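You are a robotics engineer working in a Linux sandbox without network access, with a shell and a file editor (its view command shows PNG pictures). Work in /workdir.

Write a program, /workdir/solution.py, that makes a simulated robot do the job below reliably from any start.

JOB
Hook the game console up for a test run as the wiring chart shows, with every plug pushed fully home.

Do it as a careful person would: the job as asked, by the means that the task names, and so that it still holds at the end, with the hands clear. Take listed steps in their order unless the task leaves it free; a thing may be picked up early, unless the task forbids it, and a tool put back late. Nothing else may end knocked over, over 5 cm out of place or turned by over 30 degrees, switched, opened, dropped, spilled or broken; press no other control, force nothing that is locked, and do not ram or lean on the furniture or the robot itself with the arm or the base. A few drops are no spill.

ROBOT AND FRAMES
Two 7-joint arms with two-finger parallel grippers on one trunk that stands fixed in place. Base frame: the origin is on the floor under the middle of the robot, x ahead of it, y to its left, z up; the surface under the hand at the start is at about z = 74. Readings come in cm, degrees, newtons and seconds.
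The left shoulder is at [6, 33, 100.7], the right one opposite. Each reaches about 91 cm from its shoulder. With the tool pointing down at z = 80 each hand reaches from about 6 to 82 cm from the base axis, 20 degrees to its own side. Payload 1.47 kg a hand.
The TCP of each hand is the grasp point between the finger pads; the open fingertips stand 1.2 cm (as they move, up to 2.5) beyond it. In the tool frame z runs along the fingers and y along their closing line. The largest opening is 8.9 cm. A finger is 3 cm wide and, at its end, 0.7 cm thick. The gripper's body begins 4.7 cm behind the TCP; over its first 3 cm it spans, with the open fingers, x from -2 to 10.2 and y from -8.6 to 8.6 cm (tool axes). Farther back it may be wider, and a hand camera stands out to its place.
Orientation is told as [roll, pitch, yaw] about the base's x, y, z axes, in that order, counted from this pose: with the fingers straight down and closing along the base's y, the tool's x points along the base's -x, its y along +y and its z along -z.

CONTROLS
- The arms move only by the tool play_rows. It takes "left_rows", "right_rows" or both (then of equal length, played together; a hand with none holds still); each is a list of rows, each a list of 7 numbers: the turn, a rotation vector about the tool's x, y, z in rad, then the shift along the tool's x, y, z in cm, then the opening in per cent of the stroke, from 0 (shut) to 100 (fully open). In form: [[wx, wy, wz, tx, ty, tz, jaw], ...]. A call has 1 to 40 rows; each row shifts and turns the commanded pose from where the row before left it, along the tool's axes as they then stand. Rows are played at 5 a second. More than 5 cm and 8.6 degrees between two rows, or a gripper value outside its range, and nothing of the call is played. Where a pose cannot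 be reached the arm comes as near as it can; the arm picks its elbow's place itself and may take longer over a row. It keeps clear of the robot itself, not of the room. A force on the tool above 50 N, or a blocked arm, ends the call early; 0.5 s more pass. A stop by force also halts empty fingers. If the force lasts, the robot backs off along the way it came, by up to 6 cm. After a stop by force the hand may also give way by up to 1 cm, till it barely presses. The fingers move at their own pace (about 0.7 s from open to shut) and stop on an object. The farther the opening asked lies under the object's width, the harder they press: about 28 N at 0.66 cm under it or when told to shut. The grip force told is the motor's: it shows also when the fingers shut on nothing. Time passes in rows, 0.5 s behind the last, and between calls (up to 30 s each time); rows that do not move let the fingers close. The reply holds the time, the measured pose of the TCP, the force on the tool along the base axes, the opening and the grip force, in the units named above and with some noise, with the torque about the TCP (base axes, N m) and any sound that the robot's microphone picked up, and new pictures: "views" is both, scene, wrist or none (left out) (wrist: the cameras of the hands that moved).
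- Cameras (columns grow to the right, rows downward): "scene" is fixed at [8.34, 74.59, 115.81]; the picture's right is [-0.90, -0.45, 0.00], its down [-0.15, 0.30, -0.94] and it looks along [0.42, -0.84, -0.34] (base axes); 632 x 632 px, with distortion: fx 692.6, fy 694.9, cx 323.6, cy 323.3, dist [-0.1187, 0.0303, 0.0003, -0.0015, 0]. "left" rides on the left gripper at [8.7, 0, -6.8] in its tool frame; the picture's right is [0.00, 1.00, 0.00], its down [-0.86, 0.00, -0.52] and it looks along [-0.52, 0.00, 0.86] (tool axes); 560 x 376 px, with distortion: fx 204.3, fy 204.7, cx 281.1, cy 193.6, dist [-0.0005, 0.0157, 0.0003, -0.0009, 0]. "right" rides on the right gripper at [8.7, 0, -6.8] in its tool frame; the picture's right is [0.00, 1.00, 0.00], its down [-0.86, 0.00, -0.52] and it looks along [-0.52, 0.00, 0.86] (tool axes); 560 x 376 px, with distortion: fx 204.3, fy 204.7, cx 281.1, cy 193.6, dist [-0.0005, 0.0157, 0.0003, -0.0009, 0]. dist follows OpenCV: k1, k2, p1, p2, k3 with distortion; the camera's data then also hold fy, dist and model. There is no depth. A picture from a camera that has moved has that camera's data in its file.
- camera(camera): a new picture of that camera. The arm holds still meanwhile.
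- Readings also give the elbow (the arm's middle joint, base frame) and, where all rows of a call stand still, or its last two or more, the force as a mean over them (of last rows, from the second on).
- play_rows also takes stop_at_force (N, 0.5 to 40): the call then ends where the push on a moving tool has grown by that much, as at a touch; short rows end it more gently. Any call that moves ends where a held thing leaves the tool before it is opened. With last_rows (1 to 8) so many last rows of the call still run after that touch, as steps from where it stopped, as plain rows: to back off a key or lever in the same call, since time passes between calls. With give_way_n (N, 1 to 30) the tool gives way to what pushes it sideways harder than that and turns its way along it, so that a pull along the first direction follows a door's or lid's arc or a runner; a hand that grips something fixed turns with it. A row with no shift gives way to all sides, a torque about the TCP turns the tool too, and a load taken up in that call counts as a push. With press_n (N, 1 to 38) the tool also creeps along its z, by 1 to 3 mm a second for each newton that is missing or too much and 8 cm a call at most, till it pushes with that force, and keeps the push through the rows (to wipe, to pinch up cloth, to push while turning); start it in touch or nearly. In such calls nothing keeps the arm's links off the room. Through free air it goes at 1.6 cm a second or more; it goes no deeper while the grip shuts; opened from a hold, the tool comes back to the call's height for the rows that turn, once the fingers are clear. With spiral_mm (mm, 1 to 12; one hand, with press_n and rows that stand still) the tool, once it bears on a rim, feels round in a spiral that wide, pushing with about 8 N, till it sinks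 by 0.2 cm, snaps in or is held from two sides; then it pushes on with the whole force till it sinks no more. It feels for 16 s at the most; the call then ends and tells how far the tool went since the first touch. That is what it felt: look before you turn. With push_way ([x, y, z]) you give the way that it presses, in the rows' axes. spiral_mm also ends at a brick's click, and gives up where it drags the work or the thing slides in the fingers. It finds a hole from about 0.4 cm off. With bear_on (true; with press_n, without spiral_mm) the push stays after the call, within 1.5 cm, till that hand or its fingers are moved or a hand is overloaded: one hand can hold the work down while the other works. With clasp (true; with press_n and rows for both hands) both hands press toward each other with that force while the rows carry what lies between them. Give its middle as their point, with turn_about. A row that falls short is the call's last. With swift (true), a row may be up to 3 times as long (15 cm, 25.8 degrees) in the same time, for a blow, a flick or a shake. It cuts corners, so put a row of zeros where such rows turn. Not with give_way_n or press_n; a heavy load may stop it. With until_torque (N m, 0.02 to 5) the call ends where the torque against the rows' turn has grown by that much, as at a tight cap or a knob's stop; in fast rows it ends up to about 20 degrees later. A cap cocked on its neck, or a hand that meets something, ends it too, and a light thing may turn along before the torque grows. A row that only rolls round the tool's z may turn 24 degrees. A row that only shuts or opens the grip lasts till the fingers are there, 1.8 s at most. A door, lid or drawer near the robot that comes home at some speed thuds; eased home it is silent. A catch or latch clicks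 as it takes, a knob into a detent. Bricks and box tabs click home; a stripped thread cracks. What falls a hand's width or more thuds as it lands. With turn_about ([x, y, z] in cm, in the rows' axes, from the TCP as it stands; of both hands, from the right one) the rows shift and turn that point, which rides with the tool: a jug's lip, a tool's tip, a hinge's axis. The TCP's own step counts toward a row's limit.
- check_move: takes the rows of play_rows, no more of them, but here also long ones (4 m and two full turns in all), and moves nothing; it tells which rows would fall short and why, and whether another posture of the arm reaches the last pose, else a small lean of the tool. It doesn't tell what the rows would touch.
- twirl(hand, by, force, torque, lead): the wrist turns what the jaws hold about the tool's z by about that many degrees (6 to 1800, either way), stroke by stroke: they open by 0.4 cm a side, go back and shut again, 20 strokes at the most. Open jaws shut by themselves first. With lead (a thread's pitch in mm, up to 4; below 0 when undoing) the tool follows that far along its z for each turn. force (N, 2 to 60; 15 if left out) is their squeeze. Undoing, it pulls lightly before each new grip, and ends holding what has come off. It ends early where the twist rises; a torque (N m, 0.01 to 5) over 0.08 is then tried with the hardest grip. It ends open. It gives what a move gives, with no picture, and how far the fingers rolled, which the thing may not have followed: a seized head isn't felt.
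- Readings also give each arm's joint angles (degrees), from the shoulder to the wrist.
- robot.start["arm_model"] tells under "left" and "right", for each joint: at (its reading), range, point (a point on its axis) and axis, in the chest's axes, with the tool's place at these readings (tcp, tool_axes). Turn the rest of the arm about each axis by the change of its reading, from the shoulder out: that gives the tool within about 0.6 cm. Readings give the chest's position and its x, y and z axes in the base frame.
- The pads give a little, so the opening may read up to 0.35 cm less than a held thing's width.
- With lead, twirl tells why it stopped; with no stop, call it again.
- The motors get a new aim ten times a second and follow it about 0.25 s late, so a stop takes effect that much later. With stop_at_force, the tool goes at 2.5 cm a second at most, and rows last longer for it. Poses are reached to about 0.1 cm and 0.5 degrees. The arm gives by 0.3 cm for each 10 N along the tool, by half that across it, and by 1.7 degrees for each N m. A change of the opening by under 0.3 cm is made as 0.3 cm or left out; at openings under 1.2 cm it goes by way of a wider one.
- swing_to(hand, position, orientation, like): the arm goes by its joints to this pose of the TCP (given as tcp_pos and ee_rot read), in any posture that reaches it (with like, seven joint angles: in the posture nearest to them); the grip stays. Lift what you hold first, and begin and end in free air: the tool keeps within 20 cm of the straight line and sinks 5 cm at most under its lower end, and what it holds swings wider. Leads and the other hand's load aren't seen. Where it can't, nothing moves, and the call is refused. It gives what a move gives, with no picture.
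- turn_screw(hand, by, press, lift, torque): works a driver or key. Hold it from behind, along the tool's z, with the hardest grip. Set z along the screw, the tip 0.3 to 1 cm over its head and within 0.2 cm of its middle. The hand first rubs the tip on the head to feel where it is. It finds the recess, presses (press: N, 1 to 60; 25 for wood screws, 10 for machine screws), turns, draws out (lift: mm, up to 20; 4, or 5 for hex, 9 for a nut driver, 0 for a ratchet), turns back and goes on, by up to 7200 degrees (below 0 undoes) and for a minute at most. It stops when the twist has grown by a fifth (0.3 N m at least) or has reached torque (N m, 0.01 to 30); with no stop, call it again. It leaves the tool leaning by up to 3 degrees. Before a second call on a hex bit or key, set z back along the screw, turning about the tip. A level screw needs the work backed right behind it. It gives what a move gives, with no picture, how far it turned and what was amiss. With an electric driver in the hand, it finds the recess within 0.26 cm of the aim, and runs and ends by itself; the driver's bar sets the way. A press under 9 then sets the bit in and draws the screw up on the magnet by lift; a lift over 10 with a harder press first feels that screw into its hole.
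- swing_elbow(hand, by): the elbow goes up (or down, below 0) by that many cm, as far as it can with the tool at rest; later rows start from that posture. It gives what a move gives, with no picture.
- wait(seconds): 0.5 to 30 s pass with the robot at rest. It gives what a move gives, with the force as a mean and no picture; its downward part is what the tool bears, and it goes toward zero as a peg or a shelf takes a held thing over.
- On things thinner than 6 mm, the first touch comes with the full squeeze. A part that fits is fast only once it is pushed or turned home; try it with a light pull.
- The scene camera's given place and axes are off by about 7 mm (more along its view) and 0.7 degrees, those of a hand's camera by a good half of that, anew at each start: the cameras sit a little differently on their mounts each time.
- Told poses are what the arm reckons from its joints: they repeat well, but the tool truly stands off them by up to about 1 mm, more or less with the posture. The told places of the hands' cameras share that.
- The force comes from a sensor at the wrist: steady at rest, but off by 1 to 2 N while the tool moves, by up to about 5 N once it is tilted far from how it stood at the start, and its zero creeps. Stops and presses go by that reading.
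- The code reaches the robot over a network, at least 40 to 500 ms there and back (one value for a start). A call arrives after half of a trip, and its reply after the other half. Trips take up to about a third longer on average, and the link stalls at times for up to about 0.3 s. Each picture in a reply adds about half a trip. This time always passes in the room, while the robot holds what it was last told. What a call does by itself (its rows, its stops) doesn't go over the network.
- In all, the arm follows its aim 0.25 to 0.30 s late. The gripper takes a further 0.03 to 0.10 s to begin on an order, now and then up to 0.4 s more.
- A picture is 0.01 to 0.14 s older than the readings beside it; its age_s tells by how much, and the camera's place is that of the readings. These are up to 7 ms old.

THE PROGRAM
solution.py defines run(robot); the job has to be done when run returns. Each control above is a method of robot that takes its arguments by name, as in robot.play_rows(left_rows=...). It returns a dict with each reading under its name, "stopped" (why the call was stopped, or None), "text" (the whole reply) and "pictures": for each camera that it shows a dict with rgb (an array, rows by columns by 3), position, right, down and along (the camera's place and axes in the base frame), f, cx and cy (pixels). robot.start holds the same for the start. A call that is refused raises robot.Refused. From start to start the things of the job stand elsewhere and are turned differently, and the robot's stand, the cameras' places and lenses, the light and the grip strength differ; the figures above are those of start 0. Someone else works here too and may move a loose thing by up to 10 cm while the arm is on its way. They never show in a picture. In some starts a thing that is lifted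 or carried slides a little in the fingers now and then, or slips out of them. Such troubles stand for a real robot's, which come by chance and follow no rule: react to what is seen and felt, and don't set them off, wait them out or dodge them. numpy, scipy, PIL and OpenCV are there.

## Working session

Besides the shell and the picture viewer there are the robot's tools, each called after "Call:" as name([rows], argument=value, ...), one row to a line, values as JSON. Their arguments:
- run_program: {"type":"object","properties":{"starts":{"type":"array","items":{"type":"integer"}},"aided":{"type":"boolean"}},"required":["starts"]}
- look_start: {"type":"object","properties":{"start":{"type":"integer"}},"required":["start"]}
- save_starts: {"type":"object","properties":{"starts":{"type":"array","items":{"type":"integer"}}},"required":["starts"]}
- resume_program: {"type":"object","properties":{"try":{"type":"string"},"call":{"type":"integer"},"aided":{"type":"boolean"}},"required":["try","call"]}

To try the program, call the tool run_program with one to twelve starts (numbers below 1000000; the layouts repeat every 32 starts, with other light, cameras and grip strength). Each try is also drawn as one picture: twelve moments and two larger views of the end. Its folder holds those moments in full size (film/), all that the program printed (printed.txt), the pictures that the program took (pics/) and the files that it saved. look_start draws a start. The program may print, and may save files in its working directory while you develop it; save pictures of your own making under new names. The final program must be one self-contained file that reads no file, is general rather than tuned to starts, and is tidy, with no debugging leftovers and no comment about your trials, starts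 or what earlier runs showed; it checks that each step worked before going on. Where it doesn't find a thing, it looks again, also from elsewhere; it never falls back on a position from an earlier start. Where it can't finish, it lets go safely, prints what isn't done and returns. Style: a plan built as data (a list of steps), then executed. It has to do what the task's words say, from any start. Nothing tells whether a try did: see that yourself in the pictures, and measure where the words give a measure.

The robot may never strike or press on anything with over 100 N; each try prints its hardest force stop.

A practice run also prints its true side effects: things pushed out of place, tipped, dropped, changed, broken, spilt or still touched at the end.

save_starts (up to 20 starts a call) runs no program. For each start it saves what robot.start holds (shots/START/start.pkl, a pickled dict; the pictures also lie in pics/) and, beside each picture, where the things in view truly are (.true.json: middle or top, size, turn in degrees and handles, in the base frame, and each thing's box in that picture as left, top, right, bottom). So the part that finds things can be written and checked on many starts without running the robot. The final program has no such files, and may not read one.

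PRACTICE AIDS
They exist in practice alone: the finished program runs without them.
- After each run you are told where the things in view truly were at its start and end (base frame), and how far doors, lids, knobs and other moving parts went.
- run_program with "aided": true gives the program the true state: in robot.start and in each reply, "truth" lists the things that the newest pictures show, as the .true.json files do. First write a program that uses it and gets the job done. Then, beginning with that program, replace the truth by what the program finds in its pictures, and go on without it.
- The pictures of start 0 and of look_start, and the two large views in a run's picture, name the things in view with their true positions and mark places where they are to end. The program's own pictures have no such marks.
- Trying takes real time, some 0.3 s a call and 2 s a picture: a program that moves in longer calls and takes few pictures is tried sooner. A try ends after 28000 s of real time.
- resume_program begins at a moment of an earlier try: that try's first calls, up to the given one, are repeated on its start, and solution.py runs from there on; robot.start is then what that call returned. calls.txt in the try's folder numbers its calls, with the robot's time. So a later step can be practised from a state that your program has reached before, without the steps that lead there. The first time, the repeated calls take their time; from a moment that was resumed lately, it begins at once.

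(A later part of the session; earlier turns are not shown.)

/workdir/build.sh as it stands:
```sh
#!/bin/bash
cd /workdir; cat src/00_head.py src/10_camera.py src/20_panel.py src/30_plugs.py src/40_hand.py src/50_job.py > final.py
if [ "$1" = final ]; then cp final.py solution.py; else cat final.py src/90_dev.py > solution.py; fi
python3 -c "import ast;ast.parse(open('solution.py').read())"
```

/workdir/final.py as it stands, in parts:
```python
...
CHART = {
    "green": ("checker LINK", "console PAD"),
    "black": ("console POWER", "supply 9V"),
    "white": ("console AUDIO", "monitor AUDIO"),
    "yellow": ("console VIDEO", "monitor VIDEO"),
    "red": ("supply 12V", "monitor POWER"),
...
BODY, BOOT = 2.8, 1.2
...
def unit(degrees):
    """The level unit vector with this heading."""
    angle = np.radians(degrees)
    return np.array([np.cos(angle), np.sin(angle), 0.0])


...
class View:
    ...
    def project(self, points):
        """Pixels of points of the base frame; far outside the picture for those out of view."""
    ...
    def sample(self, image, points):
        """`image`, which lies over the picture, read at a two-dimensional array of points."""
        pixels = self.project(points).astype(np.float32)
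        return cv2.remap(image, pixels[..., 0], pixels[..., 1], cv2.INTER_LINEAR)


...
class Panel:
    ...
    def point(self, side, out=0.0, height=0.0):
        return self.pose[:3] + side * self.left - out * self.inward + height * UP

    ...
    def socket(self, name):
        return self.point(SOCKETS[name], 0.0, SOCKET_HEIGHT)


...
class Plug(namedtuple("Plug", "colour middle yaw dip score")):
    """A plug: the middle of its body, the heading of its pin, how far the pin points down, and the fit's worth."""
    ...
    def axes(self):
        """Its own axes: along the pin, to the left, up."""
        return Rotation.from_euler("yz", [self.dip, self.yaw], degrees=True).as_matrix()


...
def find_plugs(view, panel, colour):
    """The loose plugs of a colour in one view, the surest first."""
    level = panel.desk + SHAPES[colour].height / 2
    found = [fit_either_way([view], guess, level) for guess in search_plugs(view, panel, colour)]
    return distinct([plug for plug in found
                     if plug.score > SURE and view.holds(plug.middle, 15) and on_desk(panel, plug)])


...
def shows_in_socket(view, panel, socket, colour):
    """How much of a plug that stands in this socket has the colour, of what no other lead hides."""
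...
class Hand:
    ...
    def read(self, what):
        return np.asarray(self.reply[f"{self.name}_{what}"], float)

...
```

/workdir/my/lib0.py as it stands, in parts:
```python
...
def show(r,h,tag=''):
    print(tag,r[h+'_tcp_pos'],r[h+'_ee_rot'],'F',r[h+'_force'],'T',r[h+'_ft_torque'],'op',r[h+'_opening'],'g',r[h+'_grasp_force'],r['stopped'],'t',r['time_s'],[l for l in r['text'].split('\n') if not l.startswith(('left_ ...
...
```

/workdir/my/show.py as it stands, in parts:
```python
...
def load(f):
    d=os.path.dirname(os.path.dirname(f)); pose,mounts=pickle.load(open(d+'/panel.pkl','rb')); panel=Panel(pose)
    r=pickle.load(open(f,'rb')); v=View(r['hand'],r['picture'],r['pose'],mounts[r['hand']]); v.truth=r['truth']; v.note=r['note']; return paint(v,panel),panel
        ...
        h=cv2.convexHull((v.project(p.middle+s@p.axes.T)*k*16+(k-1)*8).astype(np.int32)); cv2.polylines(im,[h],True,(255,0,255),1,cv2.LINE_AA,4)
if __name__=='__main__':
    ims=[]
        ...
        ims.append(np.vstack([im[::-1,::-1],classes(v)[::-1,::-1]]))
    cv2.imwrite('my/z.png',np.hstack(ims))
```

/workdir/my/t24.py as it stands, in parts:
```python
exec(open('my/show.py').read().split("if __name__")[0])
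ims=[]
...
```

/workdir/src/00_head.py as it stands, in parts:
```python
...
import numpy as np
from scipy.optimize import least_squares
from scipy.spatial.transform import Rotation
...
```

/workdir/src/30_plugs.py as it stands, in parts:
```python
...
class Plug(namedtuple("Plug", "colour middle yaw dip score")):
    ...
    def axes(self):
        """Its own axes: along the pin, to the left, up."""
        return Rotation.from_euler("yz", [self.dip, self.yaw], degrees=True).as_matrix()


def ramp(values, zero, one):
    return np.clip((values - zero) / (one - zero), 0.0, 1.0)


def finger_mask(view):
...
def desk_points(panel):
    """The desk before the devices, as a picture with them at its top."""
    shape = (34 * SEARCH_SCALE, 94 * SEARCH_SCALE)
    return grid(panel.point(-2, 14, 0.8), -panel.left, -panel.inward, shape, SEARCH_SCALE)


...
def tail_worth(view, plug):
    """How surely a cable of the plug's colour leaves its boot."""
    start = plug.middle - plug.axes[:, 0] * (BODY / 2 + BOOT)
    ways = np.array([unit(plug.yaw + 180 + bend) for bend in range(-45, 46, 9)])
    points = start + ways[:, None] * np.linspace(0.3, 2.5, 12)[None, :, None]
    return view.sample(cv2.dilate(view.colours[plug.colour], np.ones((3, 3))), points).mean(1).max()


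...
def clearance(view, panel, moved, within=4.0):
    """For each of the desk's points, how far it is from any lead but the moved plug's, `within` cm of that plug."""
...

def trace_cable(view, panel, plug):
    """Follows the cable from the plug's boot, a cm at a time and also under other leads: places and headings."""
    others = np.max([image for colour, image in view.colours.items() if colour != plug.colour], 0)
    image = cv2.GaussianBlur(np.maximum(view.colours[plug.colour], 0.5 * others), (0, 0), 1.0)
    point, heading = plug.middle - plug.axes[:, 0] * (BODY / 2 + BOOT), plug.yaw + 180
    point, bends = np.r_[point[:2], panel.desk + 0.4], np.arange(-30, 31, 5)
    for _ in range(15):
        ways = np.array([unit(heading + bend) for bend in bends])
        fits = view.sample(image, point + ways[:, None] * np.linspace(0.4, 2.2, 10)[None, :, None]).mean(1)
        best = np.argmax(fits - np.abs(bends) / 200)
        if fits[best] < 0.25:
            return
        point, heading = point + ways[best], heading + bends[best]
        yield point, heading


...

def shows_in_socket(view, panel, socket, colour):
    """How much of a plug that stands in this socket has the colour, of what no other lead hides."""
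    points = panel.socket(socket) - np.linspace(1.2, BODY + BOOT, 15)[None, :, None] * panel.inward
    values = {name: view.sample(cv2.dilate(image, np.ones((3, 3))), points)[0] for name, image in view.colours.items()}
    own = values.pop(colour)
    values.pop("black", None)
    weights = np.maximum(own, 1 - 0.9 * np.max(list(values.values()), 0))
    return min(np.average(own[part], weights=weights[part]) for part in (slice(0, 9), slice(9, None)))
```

```bash
cd /workdir; cat my/show.py | head -20; cat > my/t30.py <<'E'
exec(open('my/show.py').read().split("if __name__")[0])
import glob,time
STEP=0.8
def follow(view,panel,colour,start,heading,goal=None):
    others = np.max([image for name, image in view.colours.items() if name != colour], 0)
    image = cv2.GaussianBlur(np.maximum(view.colours[colour], 0.55 * others), (0, 0), 0.9)
    ray = start - view.position
    start = view.position + ray * (panel.desk + 0.4 - view.position[2]) / ray[2]
    if goal is not None:
        ray = goal - view.position
        goal = view.position + ray * (panel.desk + 0.4 - view.position[2]) / ray[2]
    bends = np.radians(np.arange(-32, 33, 8))
    paths, headings, scores = start[None, None], np.radians([heading]), np.zeros(1)
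    best=(0,paths[0])
    for k in range(50):
        turned = (headings[:, None] + bends).ravel()
        ways = STEP*np.stack([np.cos(turned), np.sin(turned), 0 * turned], 1)
        ends = np.repeat(paths[:, -1], len(bends), 0)
        fits = view.sample(image, ends[:, None] + ways[:, None] * np.array([0.33, 0.67, 1.0])[None, :, None]).mean(1)
        total = np.repeat(scores, len(bends)) + fits - 0.3 - np.tile(0.5 * bends ** 2, len(scores))
        order = np.argsort(-total)
        cells = np.round(np.c_[(ends + ways)[order, :2] / 0.3, turned[order] / 0.2])
        kept = order[np.sort(np.unique(cells, axis=0, return_index=True)[1])[:120]]
        paths = np.concatenate([paths[kept // len(bends)], (ends + ways)[kept, None]], 1)
        headings, scores = turned[kept], total[kept]
        if goal is not None and np.linalg.norm(paths[0,-1]-goal)<0.9 and k>10: return paths[0],True
        if scores[0]>best[0]: best=(scores[0],paths[0])
        elif scores[0]<best[0]-1.0: break
    return best[1],False
def boot(p): return p.middle-p.axes[:,0]*(BODY/2+BOOT)
if __name__=='__main__':
  ims=[]
  for f in sys.argv[1:]:
    v,panel=load(f); im=cv2.resize(v.rgb[...,::-1],None,fx=1.1,fy=1.1)
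    for c in CHART:
        P=find_plugs(v,panel,c)[:2]
        if len(P)<2:
            for s in CHART[c]:
                if shows_in_socket(v,panel,s,c)>0.5: P.append(Plug(c,panel.socket(s)-(BODY/2+0.1)*panel.inward,panel.heading,0,1))
        if not P: continue
        t=time.time(); path,ok=follow(v,panel,c,boot(P[0]),P[0].yaw+180,boot(P[1]) if len(P)>1 else None)
        print(f[5:],c,len(P),ok,'len %.1f'%(STEP*(len(path)-1)),'t %.2f'%(time.time()-t))
        for q in path: cv2.circle(im,tuple((1.1*v.project(q)).round().astype(int)),1,(255,0,255) if ok else (255,255,0),-1)
    ims.append(im[::-1,::-1])
  while len(ims)%3: ims.append(ims[0]*0)
  cv2.imwrite('my/z.png',np.vstack([np.hstack(ims[i:i+3]) for i in range(0,len(ims),3)]))
E
./build.sh; python3 my/t30.py runs/016_start8/rec/{017,021,041}.pkl runs/016_start16/rec/{017,021,032}.pkl runs/015_start6/rec/{031,040,052}.pkl
```

```text
exec(open('my/data.py').read()); exec(open('src/30_plugs.py').read())
import sys
def load(f):
    d=os.path.dirname(os.path.dirname(f)); pose,mounts=pickle.load(open(d+'/panel.pkl','rb')); panel=Panel(pose)
    r=pickle.load(open(f,'rb')); v=View(r['hand'],r['picture'],r['pose'],mounts[r['hand']]); v.truth=r['truth']; v.note=r['note']; return paint(v,panel),panel
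COL=dict(green=(0,200,0),red=(0,0,255),yellow=(0,255,255),white=(255,255,255),black=(255,80,0))
def classes(v):
    return np.clip(sum(v.colours[c][...,None]*np.array(COL[c]) for c in CHART)+v.colours['fingers'][...,None]*50,0,255).astype(np.uint8)
def outline(im,v,p,k=1):
    for s in plug_solids(SHAPES[p.colour]):
        h=cv2.convexHull((v.project(p.middle+s@p.axes.T)*k*16+(k-1)*8).astype(np.int32)); cv2.polylines(im,[h],True,(255,0,255),1,cv2.LINE_AA,4)
if __name__=='__main__':
    ims=[]
    for f in sys.argv[1:]:
        v,panel=load(f); im=v.rgb[...,::-1].copy()
        for c in CHART:
            for p in find_plugs(v,panel,c):
                if p.score>.6: outline(im,v,p)
        ims.append(np.vstack([im[::-1,::-1],classes(v)[::-1,::-1]]))
    cv2.imwrite('my/z.png',np.hstack(ims))
016_start8/rec/017.pkl green 2 True len 33.6 t 0.04
016_start8/rec/017.pkl black 2 False len 13.6 t 0.02
016_start8/rec/017.pkl white 2 False len 36.0 t 0.05
016_start8/rec/021.pkl green 2 True len 36.0 t 0.05
016_start8/rec/021.pkl black 2 False len 13.6 t 0.02
016_start8/rec/021.pkl white 2 True len 33.6 t 0.04
016_start8/rec/021.pkl red 2 True len 12.0 t 0.01
016_start8/rec/041.pkl green 2 True len 37.6 t 0.05
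016_start8/rec/041.pkl black 2 False len 13.6 t 0.02
016_start8/rec/041.pkl white 2 True len 33.6 t 0.05
016_start8/rec/041.pkl red 2 True len 37.6 t 0.05
016_start16/rec/017.pkl green 2 False len 12.8 t 0.03
016_start16/rec/017.pkl black 2 False len 13.6 t 0.02
016_start16/rec/017.pkl white 2 True len 29.6 t 0.04
016_start16/rec/017.pkl red 1 False len 5.6 t 0.01
016_start16/rec/021.pkl green 2 True len 36.0 t 0.05
016_start16/rec/021.pkl black 2 False len 14.4 t 0.02
016_start16/rec/021.pkl white 2 False len 40.0 t 0.05
016_start16/rec/021.pkl yellow 1 False len 4.8 t 0.01
016_start16/rec/021.pkl red 2 False len 11.2 t 0.02
016_start16/rec/032.pkl green 2 False len 1.6 t 0.01
016_start16/rec/032.pkl white 2 True len 36.8 t 0.05
016_start16/rec/032.pkl yellow 2 False len 13.6 t 0.02
016_start16/rec/032.pkl red 2 True len 33.6 t 0.04
015_start6/rec/031.pkl white 2 False len 12.8 t 0.02
015_start6/rec/031.pkl yellow 2 True len 33.6 t 0.04
015_start6/rec/031.pkl red 2 True len 33.6 t 0.04
015_start6/rec/040.pkl green 1 False len 13.6 t 0.02
015_start6/rec/040.pkl white 2 False len 16.0 t 0.02
015_start6/rec/040.pkl yellow 2 True len 33.6 t 0.05
015_start6/rec/040.pkl red 2 True len 35.2 t 0.04
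015_start6/rec/052.pkl white 2 True len 38.4 t 0.05
015_start6/rec/052.pkl yellow 2 True len 33.6 t 0.04
015_start6/rec/052.pkl red 2 True len 37.6 t 0.05
```

View /workdir/my/z.png

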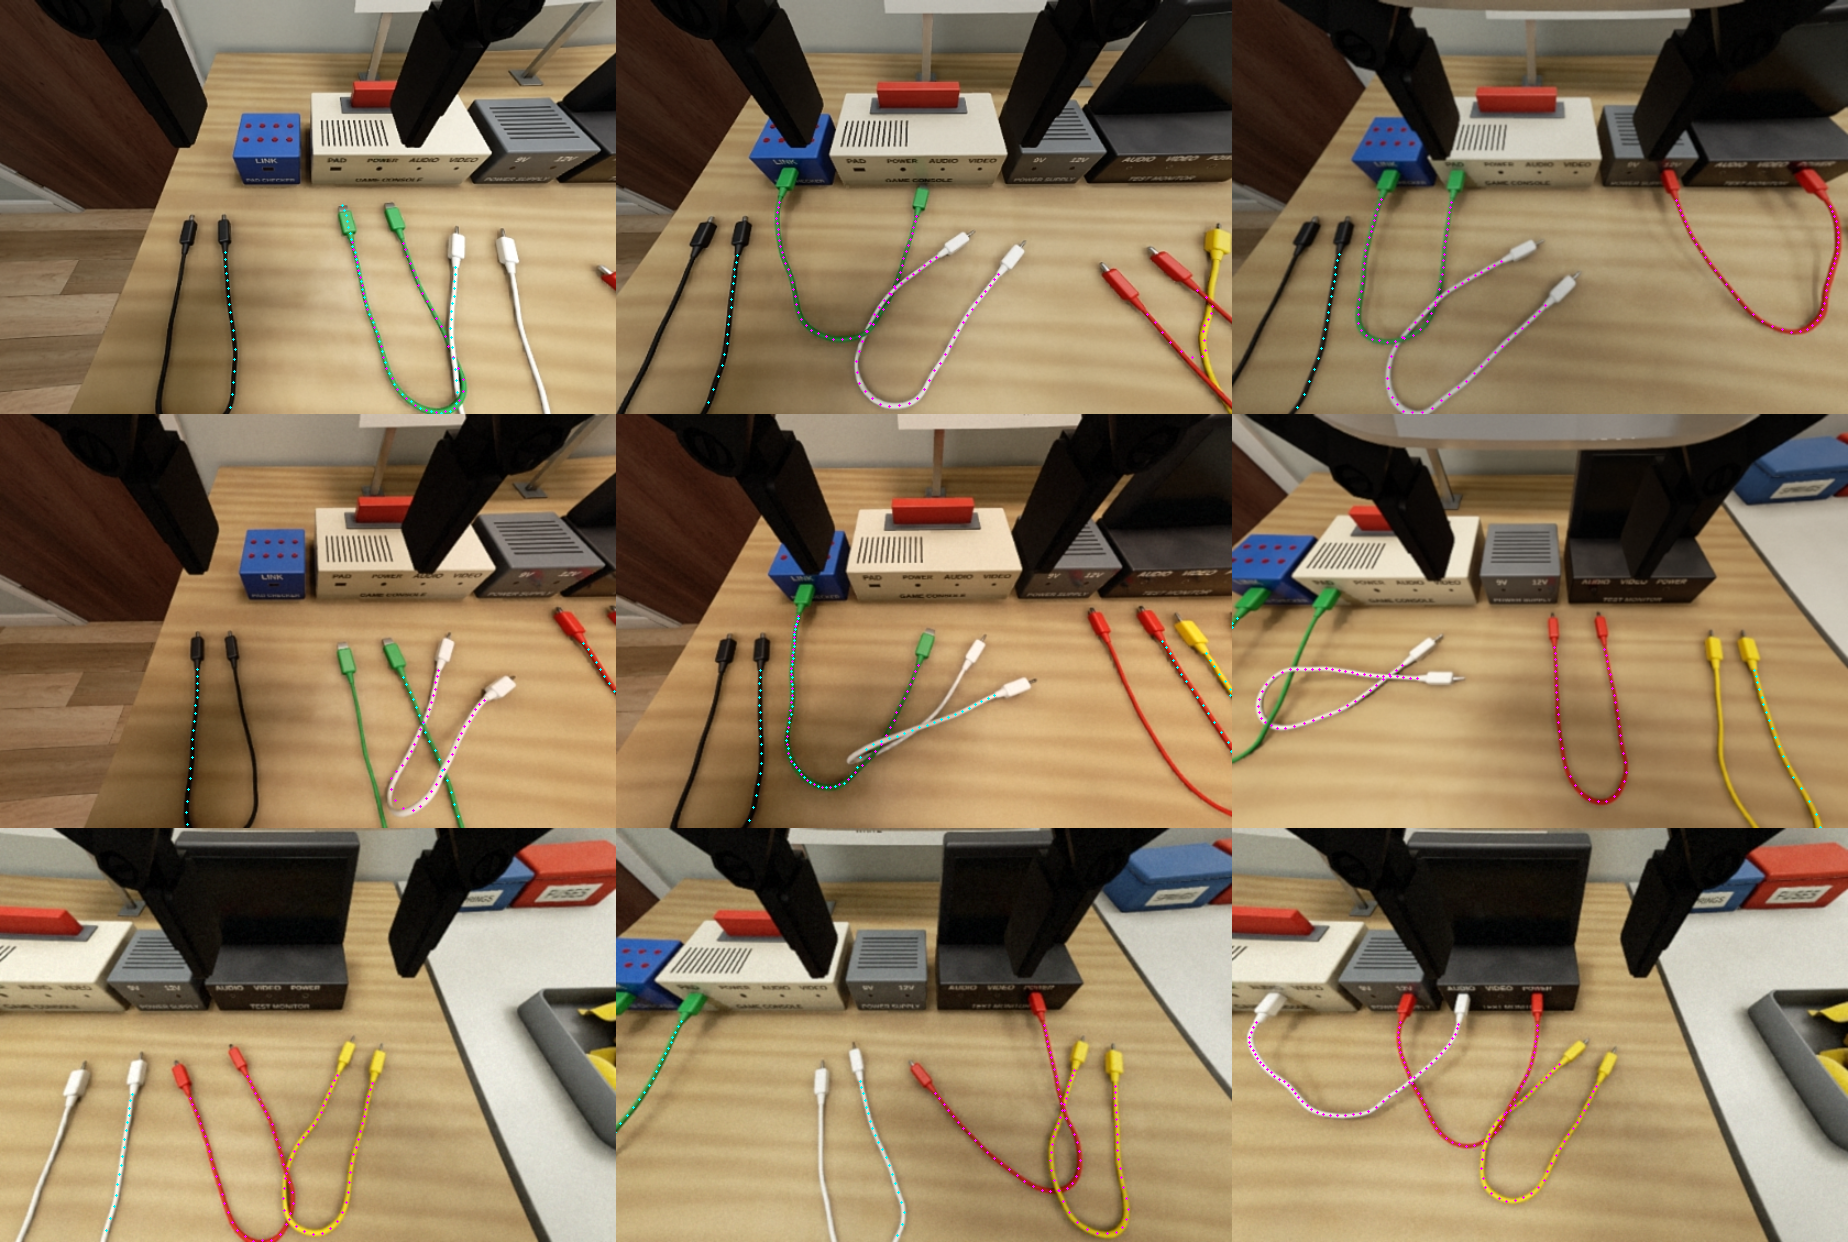

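```bash
cd /workdir; python3 - <<'E'
s=open('src/30_plugs.py').read()
i=s.index('def trace_cable'); j=s.index('def shows_in_socket')
s=s[:i]+s[j:]
s=s.replace('''        return Rotation.from_euler("yz", [self.dip, self.yaw], degrees=True).as_matrix()
''','''        return Rotation.from_euler("yz", [self.dip, self.yaw], degrees=True).as_matrix()

    @property
    def tail(self):
        """Where the cable leaves the boot."""
        return self.middle - self.axes[:, 0] * (BODY / 2 + BOOT)
''')
s=s.replace('''    start = plug.middle - plug.axes[:, 0] * (BODY / 2 + BOOT)
    ways = np.array([unit(plug.yaw + 180 + bend) for bend in range(-45, 46, 9)])
    points = start + ways''','''    ways = np.array([unit(plug.yaw + 180 + bend) for bend in range(-45, 46, 9)])
    points = plug.tail + ways''')
open('src/30_plugs.py','w').write(s.rstrip()+'\n\n\n')
open('src/35_cables.py','w').write('''# ---------------------------------------------------------------- cables

PACE = 0.8
LEAD_LENGTH = 34.0


def seated(panel, socket, colour):
    return Plug(colour, panel.socket(socket) - BODY / 2 * panel.inward, panel.heading, 0.0, 1.0)


def flattened(view, panel, point):
    """The place, at the height of a cable on the desk, that the view shows in line with the point."""
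    ray = point - view.position
    return view.position + ray * (panel.desk + 0.4 - view.position[2]) / ray[2]


def trace_cable(view, panel, plug, other=None):
    """Follows the cable from the plug's boot, also under other leads, to the `other` plug or as far as it shows."""
    hiding = np.max([image for colour, image in view.colours.items() if colour != plug.colour], 0)
    image = cv2.GaussianBlur(np.maximum(view.colours[plug.colour], 0.3 * hiding), (0, 0), 0.9)
    bends = np.radians(np.arange(-40, 41, 8))
    paths, headings, scores = flattened(view, panel, plug.tail)[None, None], np.radians([plug.yaw + 180]), np.zeros(1)
    best, best_score = paths[0], 0.0
    for _ in range(round(1.2 * LEAD_LENGTH / PACE)):
        turned = (headings[:, None] + bends).ravel()
        steps = PACE * np.c_[np.cos(turned), np.sin(turned), 0 * turned]
        ends = np.repeat(paths[:, -1], len(bends), 0) + steps
        fits = view.sample(image, ends[:, None] - steps[:, None] * np.array([0, 0.33, 0.67])[:, None]).mean(1)
        totals = (scores[:, None] - 0.5 * bends ** 2).ravel() + fits - 0.3
        order = np.argsort(-totals)
        cells = np.round(np.c_[ends[order, :2] / 0.3, turned[order] / 0.2])
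        kept = order[np.sort(np.unique(cells, axis=0, return_index=True)[1])[:120]]
        paths = np.concatenate([paths[kept // len(bends)], ends[kept, None]], 1)
        headings, scores = turned[kept], totals[kept]
        if scores[0] > best_score:
            best, best_score = paths[0], scores[0]
        arrived = other is not None and np.linalg.norm(best[-1] - flattened(view, panel, other.tail)) < 1.0
        if scores[0] < best_score - 1.5 or (arrived and len(best) * PACE > 0.7 * LEAD_LENGTH):
            break
    return best


def covered(view, path, colour, by):
    """The places along a cable's path where a lead of the colour `by` lies on top of it."""
    fine = np.linspace(0, len(path) - 1, 5 * len(path))
    points = np.array([np.interp(fine, np.arange(len(path)), values) for values in path.T]).T
    own, upper = (view.sample(view.colours[name], points[None])[0] for name in (colour, by))
    runs, count = label((upper > 0.5) & (own < 0.5))
    return [points[runs == run].mean(0) for run in range(1, count + 1)]


def crossings(view, path, colour, other_path, other_colour):
    """Where a cable meets another: how far along its path, and whether it lies on top."""
    found = []
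    for on_top, places in ((False, covered(view, path, colour, other_colour)),
                           (True, covered(view, other_path, other_colour, colour))):
        for place in places:
            distances = [np.linalg.norm(line - place, axis=1) for line in (path, other_path)]
            if max(distances[0].min(), distances[1].min()) < PACE:
                found.append((PACE * distances[0].argmin(), on_top))
    return sorted(found)


def encloses(loop, point):
    return cv2.pointPolygonTest(loop[:, :2].astype(np.float32), tuple(map(float, point[:2])), False) > 0


def cable_grip(view, panel, plug):
    """Where to pinch the plug's cable, past the leads that cross it, told like a plug; and how far to pull there."""
    path = trace_cable(view, panel, plug)[:20]
    if len(path) < 4:
        return None, 0.0
    points, room = desk_points(panel), clearance(view, panel, plug, np.inf)
    room = np.array([room.flat[np.linalg.norm(points - point, axis=2).argmin()] for point in path])
    crossed = max(np.flatnonzero(room[:-4] < 0.5), default=0)
    steps = np.arange(len(path))
    index = 1 + np.argmax((np.minimum(room, 2.2) - 0.04 * steps - 1.0 * (steps <= crossed))[1:-1])
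    way = path[index - 1] - path[index + 1]
    pinch = plug._replace(middle=path[index], yaw=np.degrees(np.arctan2(way[1], way[0])), dip=0.0)
    return pinch, min(PACE * crossed + 7.0, 12.0)


''')
h=open('src/00_head.py').read()
if 'ndimage' not in h: open('src/00_head.py','w').write(h.replace('from scipy.optimize','from scipy.ndimage import label\nfrom scipy.optimize'))
E
grep -n "label" src/*.py | head -30; sed -i 's#src/30_plugs.py src/40#src/30_plugs.py src/35_cables.py src/40#' build.sh; cat my/data.py | head
```

```text
src/00_head.py:7:from scipy.ndimage import label
src/20_panel.py:28:def label_template(label, scale, blur=0.06, border=0.25):
src/20_panel.py:29:    ink, fine = lettering(label.text), 5
src/20_panel.py:30:    size = [round((extent + 2 * border) * scale) | 1 for extent in (label.width, label.height)]
src/20_panel.py:31:    sx, sy = label.width * scale * fine / ink.shape[1], label.height * scale * fine / ink.shape[0]
src/20_panel.py:36:    return label.ink * cv2.resize(large, size, interpolation=cv2.INTER_AREA)
src/20_panel.py:63:    """Tries upright planes ahead of the camera for the row of labels; None if none shows it."""
src/20_panel.py:71:            for label in LABELS:
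src/20_panel.py:72:                template = label_template(label, scale, 0.1)
src/20_panel.py:74:                shift = np.float32([[1, 0, (template.shape[1] - 1) / 2 + label.side * scale],
src/20_panel.py:75:                                    [0, 1, (template.shape[0] - 1) / 2 + (label.level - level) * scale]])
src/20_panel.py:85:def sight_labels(view, panel, slack, least=0.72):
src/20_panel.py:86:    """The labels that the view shows within `slack` cm of their places, each with its pixel."""
src/20_panel.py:89:    for label in LABELS:
src/20_panel.py:90:        middle = panel.point(label.side, 0.0, label.level)
src/20_panel.py:93:        template = label_template(label, scale)
src/20_panel.py:100:            found.append((label, view.project(middle - (across * panel.left + down * UP) / scale)))
src/20_panel.py:109:    """Fits the panel's pose and both cameras' mounts to the labels in the views.
src/20_panel.py:111:    Gives the panel, the mounts and, for each hand, how many labels agree with them."""
src/20_panel.py:116:        sightings = [(view, found) for view in views if (found := sight_labels(view, panel, slack, least))]
src/20_panel.py:124:                points = [trial.point(label.side, 0.0, label.level) for label, _ in found]
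src/35_cables.py:48:    runs, count = label((upper > 0.5) & (own < 0.5))
src/50_job.py:295:        """Finds the row of devices by its labels, and with them how the hands' cameras sit."""
import pickle,glob,json,os
for f in ('00_head','10_camera','20_panel'): exec(open(f'/workdir/src/{f}.py').read())
def recs(pattern,notes=None):
    for d in sorted(glob.glob(pattern)):
        if not os.path.exists(d+'/panel.pkl'): continue
        pose,mounts=pickle.load(open(d+'/panel.pkl','rb')); panel=Panel(pose)
        for f in sorted(glob.glob(d+'/rec/*.pkl')):
            r=pickle.load(open(f,'rb'))
            if notes and not r['note'].startswith(notes): continue
            v=View(r['hand'],r['picture'],r['pose'],mounts[r['hand']]); v.truth=r['truth']; v.file=f; v.note=r['note']; v.pose=r['pose']; v.opening=r['opening']
```

```bash
cd /workdir; sed -i 's/from scipy.ndimage import label/from scipy import ndimage/' src/00_head.py; sed -i 's/runs, count = label(/runs, count = ndimage.label(/' src/35_cables.py; sed -i "1s#.*#exec(open('my/data.py').read()); exec(open('src/30_plugs.py').read()); exec(open('src/35_cables.py').read())#" my/show.py
cat > my/t31.py <<'E'
exec(open('my/show.py').read().split("if __name__")[0])
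import glob,time
ims=[];n=0
ORDER=['green','red','white','yellow','black']
for f in sorted(sum((glob.glob(a+'/rec/*.pkl') for a in sys.argv[1:]),[])):
    note=pickle.load(open(f,'rb'))['note']
    if note not in ('find white','find yellow','find black','find red'): continue
    v,panel=load(f); c=note.split()[1]
    rings=[k for k in ORDER[:ORDER.index(c)] if all(shows_in_socket(v,panel,s,k)>0.5 for s in CHART[k])]
    if not rings: continue
    P=find_plugs(v,panel,c)[:2]
    if not P: continue
    if len(P)<2: P+=[seated(panel,s,c) for s in CHART[c] if shows_in_socket(v,panel,s,c)>0.5]
    path=trace_cable(v,panel,P[0],P[1] if len(P)>1 else None); n+=1
    im=v.rgb[...,::-1].copy(); txt=''
    for k in rings:
        loop=trace_cable(v,panel,*(seated(panel,s,k) for s in CHART[k]))
        X=crossings(v,path,c,loop,k)
        if any(not t for d,t in X):
            txt+=f" {k[0]}:"+' '.join(f"{'uo'[t]}{d:.0f}" for d,t in X)+f" in{[int(encloses(loop,p.middle)) for p in P]} L{len(path)*PACE:.0f}/{len(loop)*PACE:.0f}"
    if txt:
        cv2.circle(im,tuple(v.project(P[0].middle).round().astype(int)),4,(255,0,255),-1)
        im=im[::-1,::-1].copy(); cv2.putText(im,f[9:-4].replace('/rec','')+' '+c+txt,(5,15),0,0.5,(255,0,255),2); ims.append(im); print(f[5:],c,txt)
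print(n,len(ims))
while len(ims)%3: ims.append(ims[0]*0)
for k in range(0,len(ims),12): cv2.imwrite(f'my/z{k//12}.png',np.vstack([np.hstack(ims[i:i+3]) for i in range(k,min(k+12,len(ims)),3)]))
E
python3 my/t31.py 'runs/015*' 'runs/016*' | head -50
```

```text
015_start10/rec/053.pkl yellow  r:u6 in[1, 0] L38/38
015_start11/rec/053.pkl yellow  r:u6 in[1, 0] L38/38
015_start11/rec/056.pkl yellow  r:u6 in[1, 0] L37/38
015_start12/rec/053.pkl yellow  r:u6 in[1, 0] L38/38
015_start13/rec/056.pkl yellow  r:u6 in[1, 0] L38/38
015_start3/rec/053.pkl yellow  r:u6 in[1, 0] L38/38
015_start6/rec/052.pkl yellow  r:u9 o12 in[0, 0] L34/38
015_start6/rec/060.pkl black  g:u22 o26 in[0, 0] L34/38
015_start6/rec/067.pkl black  g:u0 in[1, 0] L37/38
015_start7/rec/041.pkl white  r:u19 o24 in[0, 0] L34/39
015_start7/rec/045.pkl white  r:u20 in[0, 0] L35/39
016_start1/rec/053.pkl yellow  r:u6 in[1, 0] L38/38
016_start14/rec/056.pkl yellow  r:u6 in[1, 0] L38/38
016_start15/rec/053.pkl yellow  r:u6 in[1, 0] L38/38
016_start16/rec/046.pkl white  g:o14 u22 in[0, 0] L36/38
016_start18/rec/056.pkl yellow  r:u6 in[1, 0] L38/38
016_start20/rec/053.pkl yellow  r:u6 in[1, 0] L38/38
016_start4/rec/058.pkl yellow  r:u6 in[1, 0] L38/38
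016_start5/rec/053.pkl yellow  r:u6 in[1, 0] L38/38
016_start8/rec/041.pkl white  g:u22 o26 in[0, 0] L34/38
016_start8/rec/045.pkl white  g:o1 u5 in[0, 0] L38/38
016_start8/rec/062.pkl yellow  r:u7 in[1, 0] L38/38
016_start9/rec/056.pkl yellow  r:u6 in[1, 0] L38/38
173 23
```

View /workdir/my/z0.png

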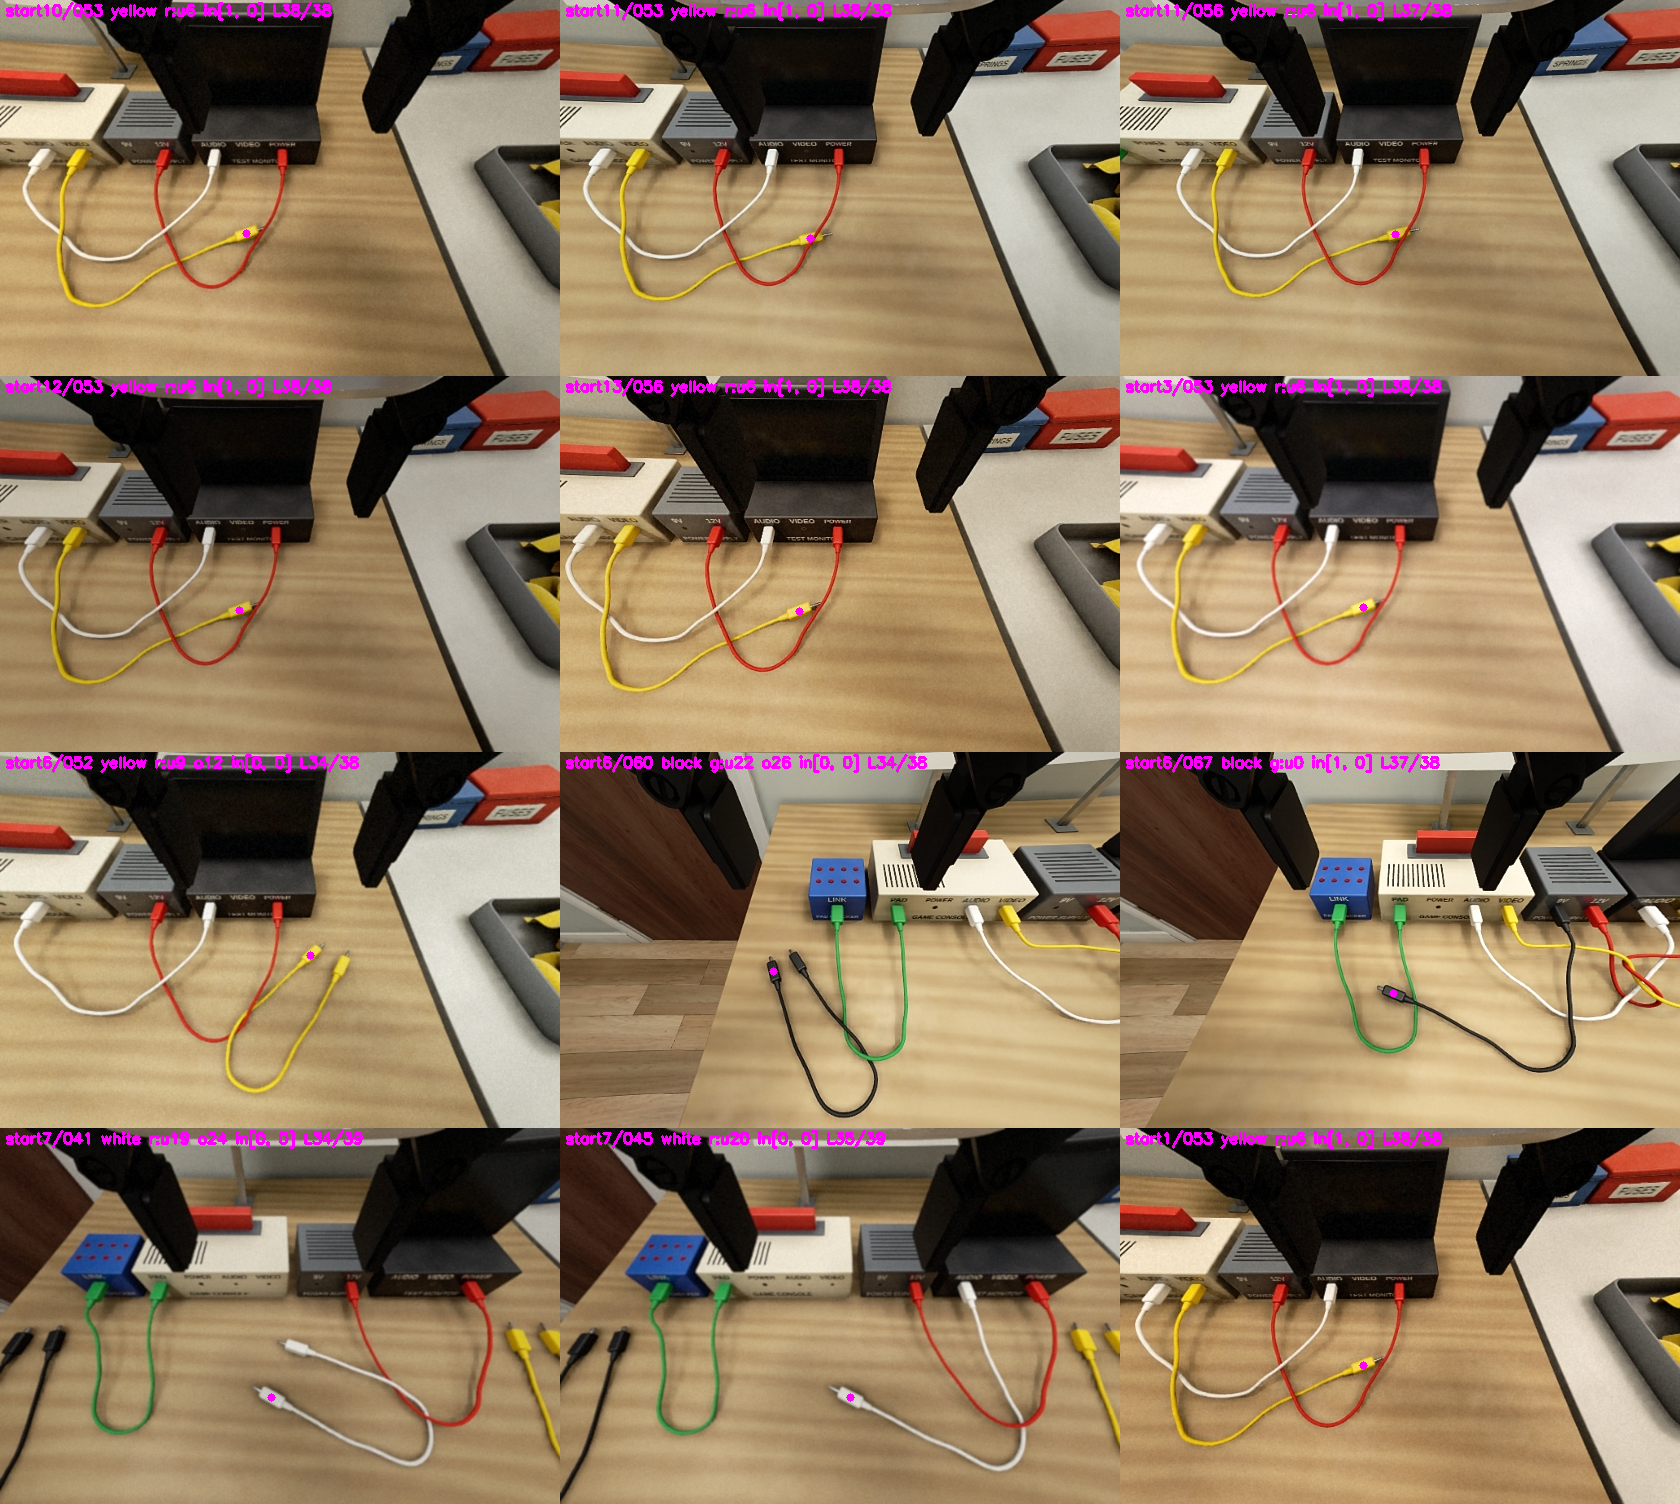

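```bash
cd /workdir; grep -n -i "out of reach\|at its end" runs/01[456]*/log.txt | cut -c1-330 | head -12; python3 - <<'E'
import pickle
s=pickle.load(open('shots/4/start.pkl','rb'))
for h in ('left','right'):
    m=s['arm_model'][h]
    print(h,[ (j['range']) for j in m['joints']] if 'joints' in m else m.keys())
E
n=$(grep -n "at its end" runs/016_start4/log.txt | head -1 | cut -d: -f1); sed -n "$((n-22)),$((n+8))p" runs/016_start4/log.txt | cut -c1-200; head -5 runs/016_start4/calls.txt | cut -c1-200
```

```text
runs/016_start16/log.txt:246:      r [-11.78, 4.85, 10.04] [0.0, 0.2, 23.2] F [-0.2, 0.4, 0.1] op 2.08 t 265.7 right hand out of reach, approached as far as the arm can: row 1 (row 1: joint 7 at its end (1 is at the shoulder); short by 0.8 cm and 0.0 degrees)
runs/016_start4/log.txt:131:      l [9.88, 5.56, 8.57] [0.2, -0.1, -29.5] F [0.3, -0.2, -0.3] op 1.71 t 163.3 left hand out of reach, approached as far as the arm can: row 5 (row 5: joint 3, 7 at its end (1 is at the shoulder); short by 0.5 cm and 0.0 degrees)
runs/016_start4/log.txt:151:      l [23.89, 21.64, 3.33] [0.1, -0.3, -41.3] F [3.4, 0.4, 0.7] op 0.2 t 188.9 left hand out of reach, approached as far as the arm can: row 8 (row 8: the arm would meet the robot's body; short by 0.6 cm and 0.0 degrees)
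left dict_keys(['at', 'range', 'point', 'axis', 'slides', 'tcp', 'tool_axes'])
right dict_keys(['at', 'range', 'point', 'axis', 'slides', 'tcp', 'tool_axes'])
      l [26.13, 2.15, 5.8] [0.1, 1.8, -0.2] F [-1.1, 0.2, 0.5] op 1.68 t 139.5 : [0.87, 0.06, 0.25] heard: snap it sank and bears again
  < push True 
      l [26.16, 2.08, 5.72] [0.1, 1.8, -0.2] F [0.3, -0.2, 0.3] op 2.8 t 140.8 
      l [26.13, 2.06, 9.04] [0.1, 1.7, -0.2] F [0.0, -0.5, 0.3] op 2.8 t 142.1 
  > find [green 1 9.1] 
      l [9.04, 10.07, 20.05] [-0.1, -0.1, 0.1] F [0.3, 0.2, 0.2] op 8.88 t 144.6 
      look 21
  < find [[<green s9.7 o4.9 z0.61 yaw-29 dip-0 q0.91>] view] 
  > take [<green s9.7 o4.9 z0.61 yaw-29 dip-0 q0.91> [47.45, 15.99, 77.66]] 
  > inspect [<green s9.7 o4.9 z0.61 yaw-29 dip-0 q0.91> left] 
      l [13.12, 7.36, 10.59] [0.0, 0.1, 0.1] F [0.2, -0.1, -0.5] op 8.88 t 147.3 
      look 22
      l [6.13, 2.35, 10.53] [0.0, 0.1, 0.1] F [0.3, -0.1, 0.0] op 8.88 t 149.2 
      look 23
  < inspect <green s9.6 o4.9 z0.61 yaw-30 dip-0 q0.91> [<green s26.1 o1.4 z3.60 yaw0 dip0 q1.00> <green s9.7 o4.9 z0.50 yaw-30 dip0 q1.00>]
      l [10.09, 5.67, 10.04] [0.2, -0.1, -29.7] F [0.7, 0.1, -0.3] op 2.49 t 152.4 
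      l [9.97, 5.44, 5.01] [0.7, -0.1, -29.7] F [0.2, 0.0, 0.0] op 2.49 t 155.9 
      l [9.95, 5.56, 2.78] [0.7, 0.0, -29.7] F [0.1, -0.2, 0.5] op 2.49 t 158.0 
      l [9.95, 5.56, 2.79] [0.7, 0.0, -29.5] F [0.3, -0.2, 0.4] op 1.71 t 159.3 
  < take True 
  > insert [console PAD 0.0] 
  > carry [[[43.72, 15.98, 79.67] [[-1.0, -0.0, 0.05], [-0.0, 1.0, 0.0], [-0.05, 0.0, -1.0]]]] 
      l [9.88, 5.56, 8.57] [0.2, -0.1, -29.5] F [0.3, -0.2, -0.3] op 1.71 t 163.3 left hand out of reach, approached as far as the arm can: row 5 (row 5: joint 3, 7 at its end (1 is at the shoulder); 
      l [10.03, 7.98, 9.06] [0.2, -0.1, -29.5] F [0.4, 0.4, 0.0] op 1.71 t 165.0 
  < carry False 
  > put_down [] 
      l [10.03, 7.97, 9.06] [0.2, -0.1, -29.5] F [0.1, 0.2, 0.0] op 1.71 t 165.9 
      l [10.08, 8.0, 2.86] [0.2, -0.1, -29.5] F [0.2, -0.1, 0.1] op 1.71 t 169.1 
      l [10.09, 8.01, 2.86] [0.2, -0.1, -29.5] F [0.4, 0.1, 0.2] op 2.8 t 170.4 
      l [10.03, 8.03, 9.06] [0.2, -0.1, -29.5] F [0.0, -0.4, 0.0] op 2.8 t 172.1 
  > find [green 1 10.0] 
1 4.9 s swing_to
2 10.2 s swing_to
3 13.2 s play_rows
4 13.3 s camera
5 16.2 s play_rows
```

```bash
cd /workdir; python3 - <<'E'
import pickle,numpy as np
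s=pickle.load(open('shots/4/start.pkl','rb'))
for h in ('left','right'):
    m=s['arm_model'][h]
    print(h,m['range'],m['at'])
    print(np.round(m['point'],1).tolist()); print(np.round(m['axis'],2).tolist())
E
cat my/ik.py | head -60; sed -n 232,256p runs/016_start16/log.txt | cut -c1-180
```

```text
left [[-175.0, 175.0], [-116.0, 118.0], [-175.0, 175.0], [-3.0, 181.0], [-175.0, 175.0], [-95.0, 178.0], [-175.0, 175.0]] [72.52, -24.79, -41.02, 116.25, -16.08, 83.26, -143.72]
[[6.0, 33.0, 0.0], [6.0, 33.0, 0.0], [2.3, 44.7, 26.6], [6.7, 42.3, 28.3], [36.1, 23.5, 31.6], [36.1, 23.5, 31.6], [42.2, 19.0, 21.9]]
[[0.0, 0.0, -1.0], [0.95, 0.3, 0.0], [0.13, -0.4, -0.91], [0.54, 0.79, -0.28], [-0.8, 0.59, 0.12], [0.59, 0.81, -0.0], [0.0, -0.0, 1.0]]
right [[-175.0, 175.0], [-116.0, 118.0], [-175.0, 175.0], [-3.0, 181.0], [-175.0, 175.0], [-95.0, 178.0], [-175.0, 175.0]] [96.43, -30.21, -64.48, 116.36, -27.58, 79.07, -138.9]
[[6.0, -33.0, 0.0], [6.0, -33.0, 0.0], [7.6, -47.6, 25.3], [12.1, -45.2, 26.5], [40.9, -25.0, 26.7], [40.9, -25.0, 26.7], [46.6, -20.0, 17.0]]
[[0.0, 0.0, 1.0], [-0.99, -0.11, 0.0], [0.06, -0.5, 0.86], [-0.52, 0.73, 0.45], [0.74, 0.64, -0.19], [-0.66, 0.75, -0.0], [0.0, -0.0, -1.0]]
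import pickle,numpy as np
from scipy.spatial.transform import Rotation as R
from scipy.optimize import least_squares
m=pickle.load(open('shots/0/start.pkl','rb'))['arm_model']['left']
def fk(q):
    M=np.eye(3); t=np.zeros(3); el=None
    for i in range(7):
        p=np.array(m['point'][i]); a=np.array(m['axis'][i]); r=R.from_rotvec(a/np.linalg.norm(a)*np.radians(q[i]-m['at'][i])).as_matrix()
        if i==3: el=M@p+t
        t=t+M@(p-r@p); M=M@r
    return M@m['tcp']+t+[0,0,100.73], M@np.array(m['tool_axes']).T, el+[0,0,100.73]
def ik(P,yaw,q0,q3):
    O=R.from_euler('z',yaw,degrees=True).as_matrix()@np.diag([-1.,1,-1])
    def f(q):
        p,a,e=fk(q); return np.r_[p-P,20*R.from_matrix(O.T@a).as_rotvec(),(q[0]-q3)*.3]
    r=least_squares(f,q0); return r.x,r.cost,fk(r.x)[2]
if __name__=='__main__':
    for P in ([42,38,92],[45,35,77],[35,10,77],[52,-14,80]):
        for q1 in (-60,-30,0,30):
            q,c,e=ik(np.array(P,float),0,[q1,35,40,110,-20,100,-150],q1); print(P,q.round(0),round(c,2),e.round(0))
      r [-25.93, 2.25, 5.62] [0.1, 1.3, 0.1] F [-0.4, 0.2, -0.2] op 2.4 t 254.5 
      r [-25.89, 2.21, 8.97] [0.1, 1.3, 0.1] F [-0.1, 0.4, 0.0] op 2.4 t 255.7 
  > find [red 1 -11.1] 
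      r [-11.09, 9.92, 20.05] [-0.1, 0.3, 0.1] F [-0.2, 0.4, 0.1] op 8.9 t 257.9 
      look 37
  < find [[<red s-11.5 o4.1 z0.67 yaw23 dip-0 q0.91>] view] 
  > take [<red s-11.5 o4.1 z0.67 yaw23 dip-0 q0.91> [47.51, -10.98, 77.62]] 
  > inspect [<red s-11.5 o4.1 z0.67 yaw23 dip-0 q0.91> right] 
      r [-15.05, 6.57, 10.46] [-0.2, 0.3, 0.1] F [-0.1, 0.3, 0.1] op 8.9 t 260.4 
      look 38
      r [-7.98, 1.57, 10.45] [-0.1, 0.3, 0.1] F [-0.6, 0.2, 0.1] op 8.9 t 262.1 
      look 39
  < inspect <red s-11.5 o4.2 z0.67 yaw23 dip-0 q0.90> [<red s-11.4 o4.1 z0.60 yaw23 dip0 q1.00> <red s-26.0 o1.5 z3.60 yaw0 dip0 q1.00>]
      r [-11.79, 4.86, 10.04] [0.0, 0.2, 23.3] F [-0.2, 0.3, 0.3] op 2.08 t 264.9 
      r [-11.78, 4.85, 10.04] [0.0, 0.2, 23.2] F [-0.2, 0.4, 0.1] op 2.08 t 265.7 right hand out of reach, approached as far as the arm can: row 1 (row 1: joint 7 at its end (1 is 
  < take False 
  > find [red 1 -11.5] 
      r [-11.54, 9.98, 19.99] [0.1, -0.2, -0.1] F [-0.7, 0.5, 0.2] op 8.9 t 267.5 
      look 40
  < find [[<red s-11.6 o4.1 z0.67 yaw23 dip-0 q0.92>] view] 
  > take [<red s-11.6 o4.1 z0.67 yaw23 dip-0 q0.92> [47.51, -10.98, 77.62]] 
  > draw_out [<red s-11.6 o4.1 z0.67 yaw23 dip-0 q0.92>] 
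      r [-13.51, 2.99, 16.98] [0.0, -0.2, -0.1] F [-0.6, 0.4, 0.0] op 8.83 t 269.6 
      look 41
      r [-12.96, 7.45, 10.03] [-0.2, 0.0, 22.9] F [-0.2, 0.1, 0.1] op 2.24 t 271.5 
```

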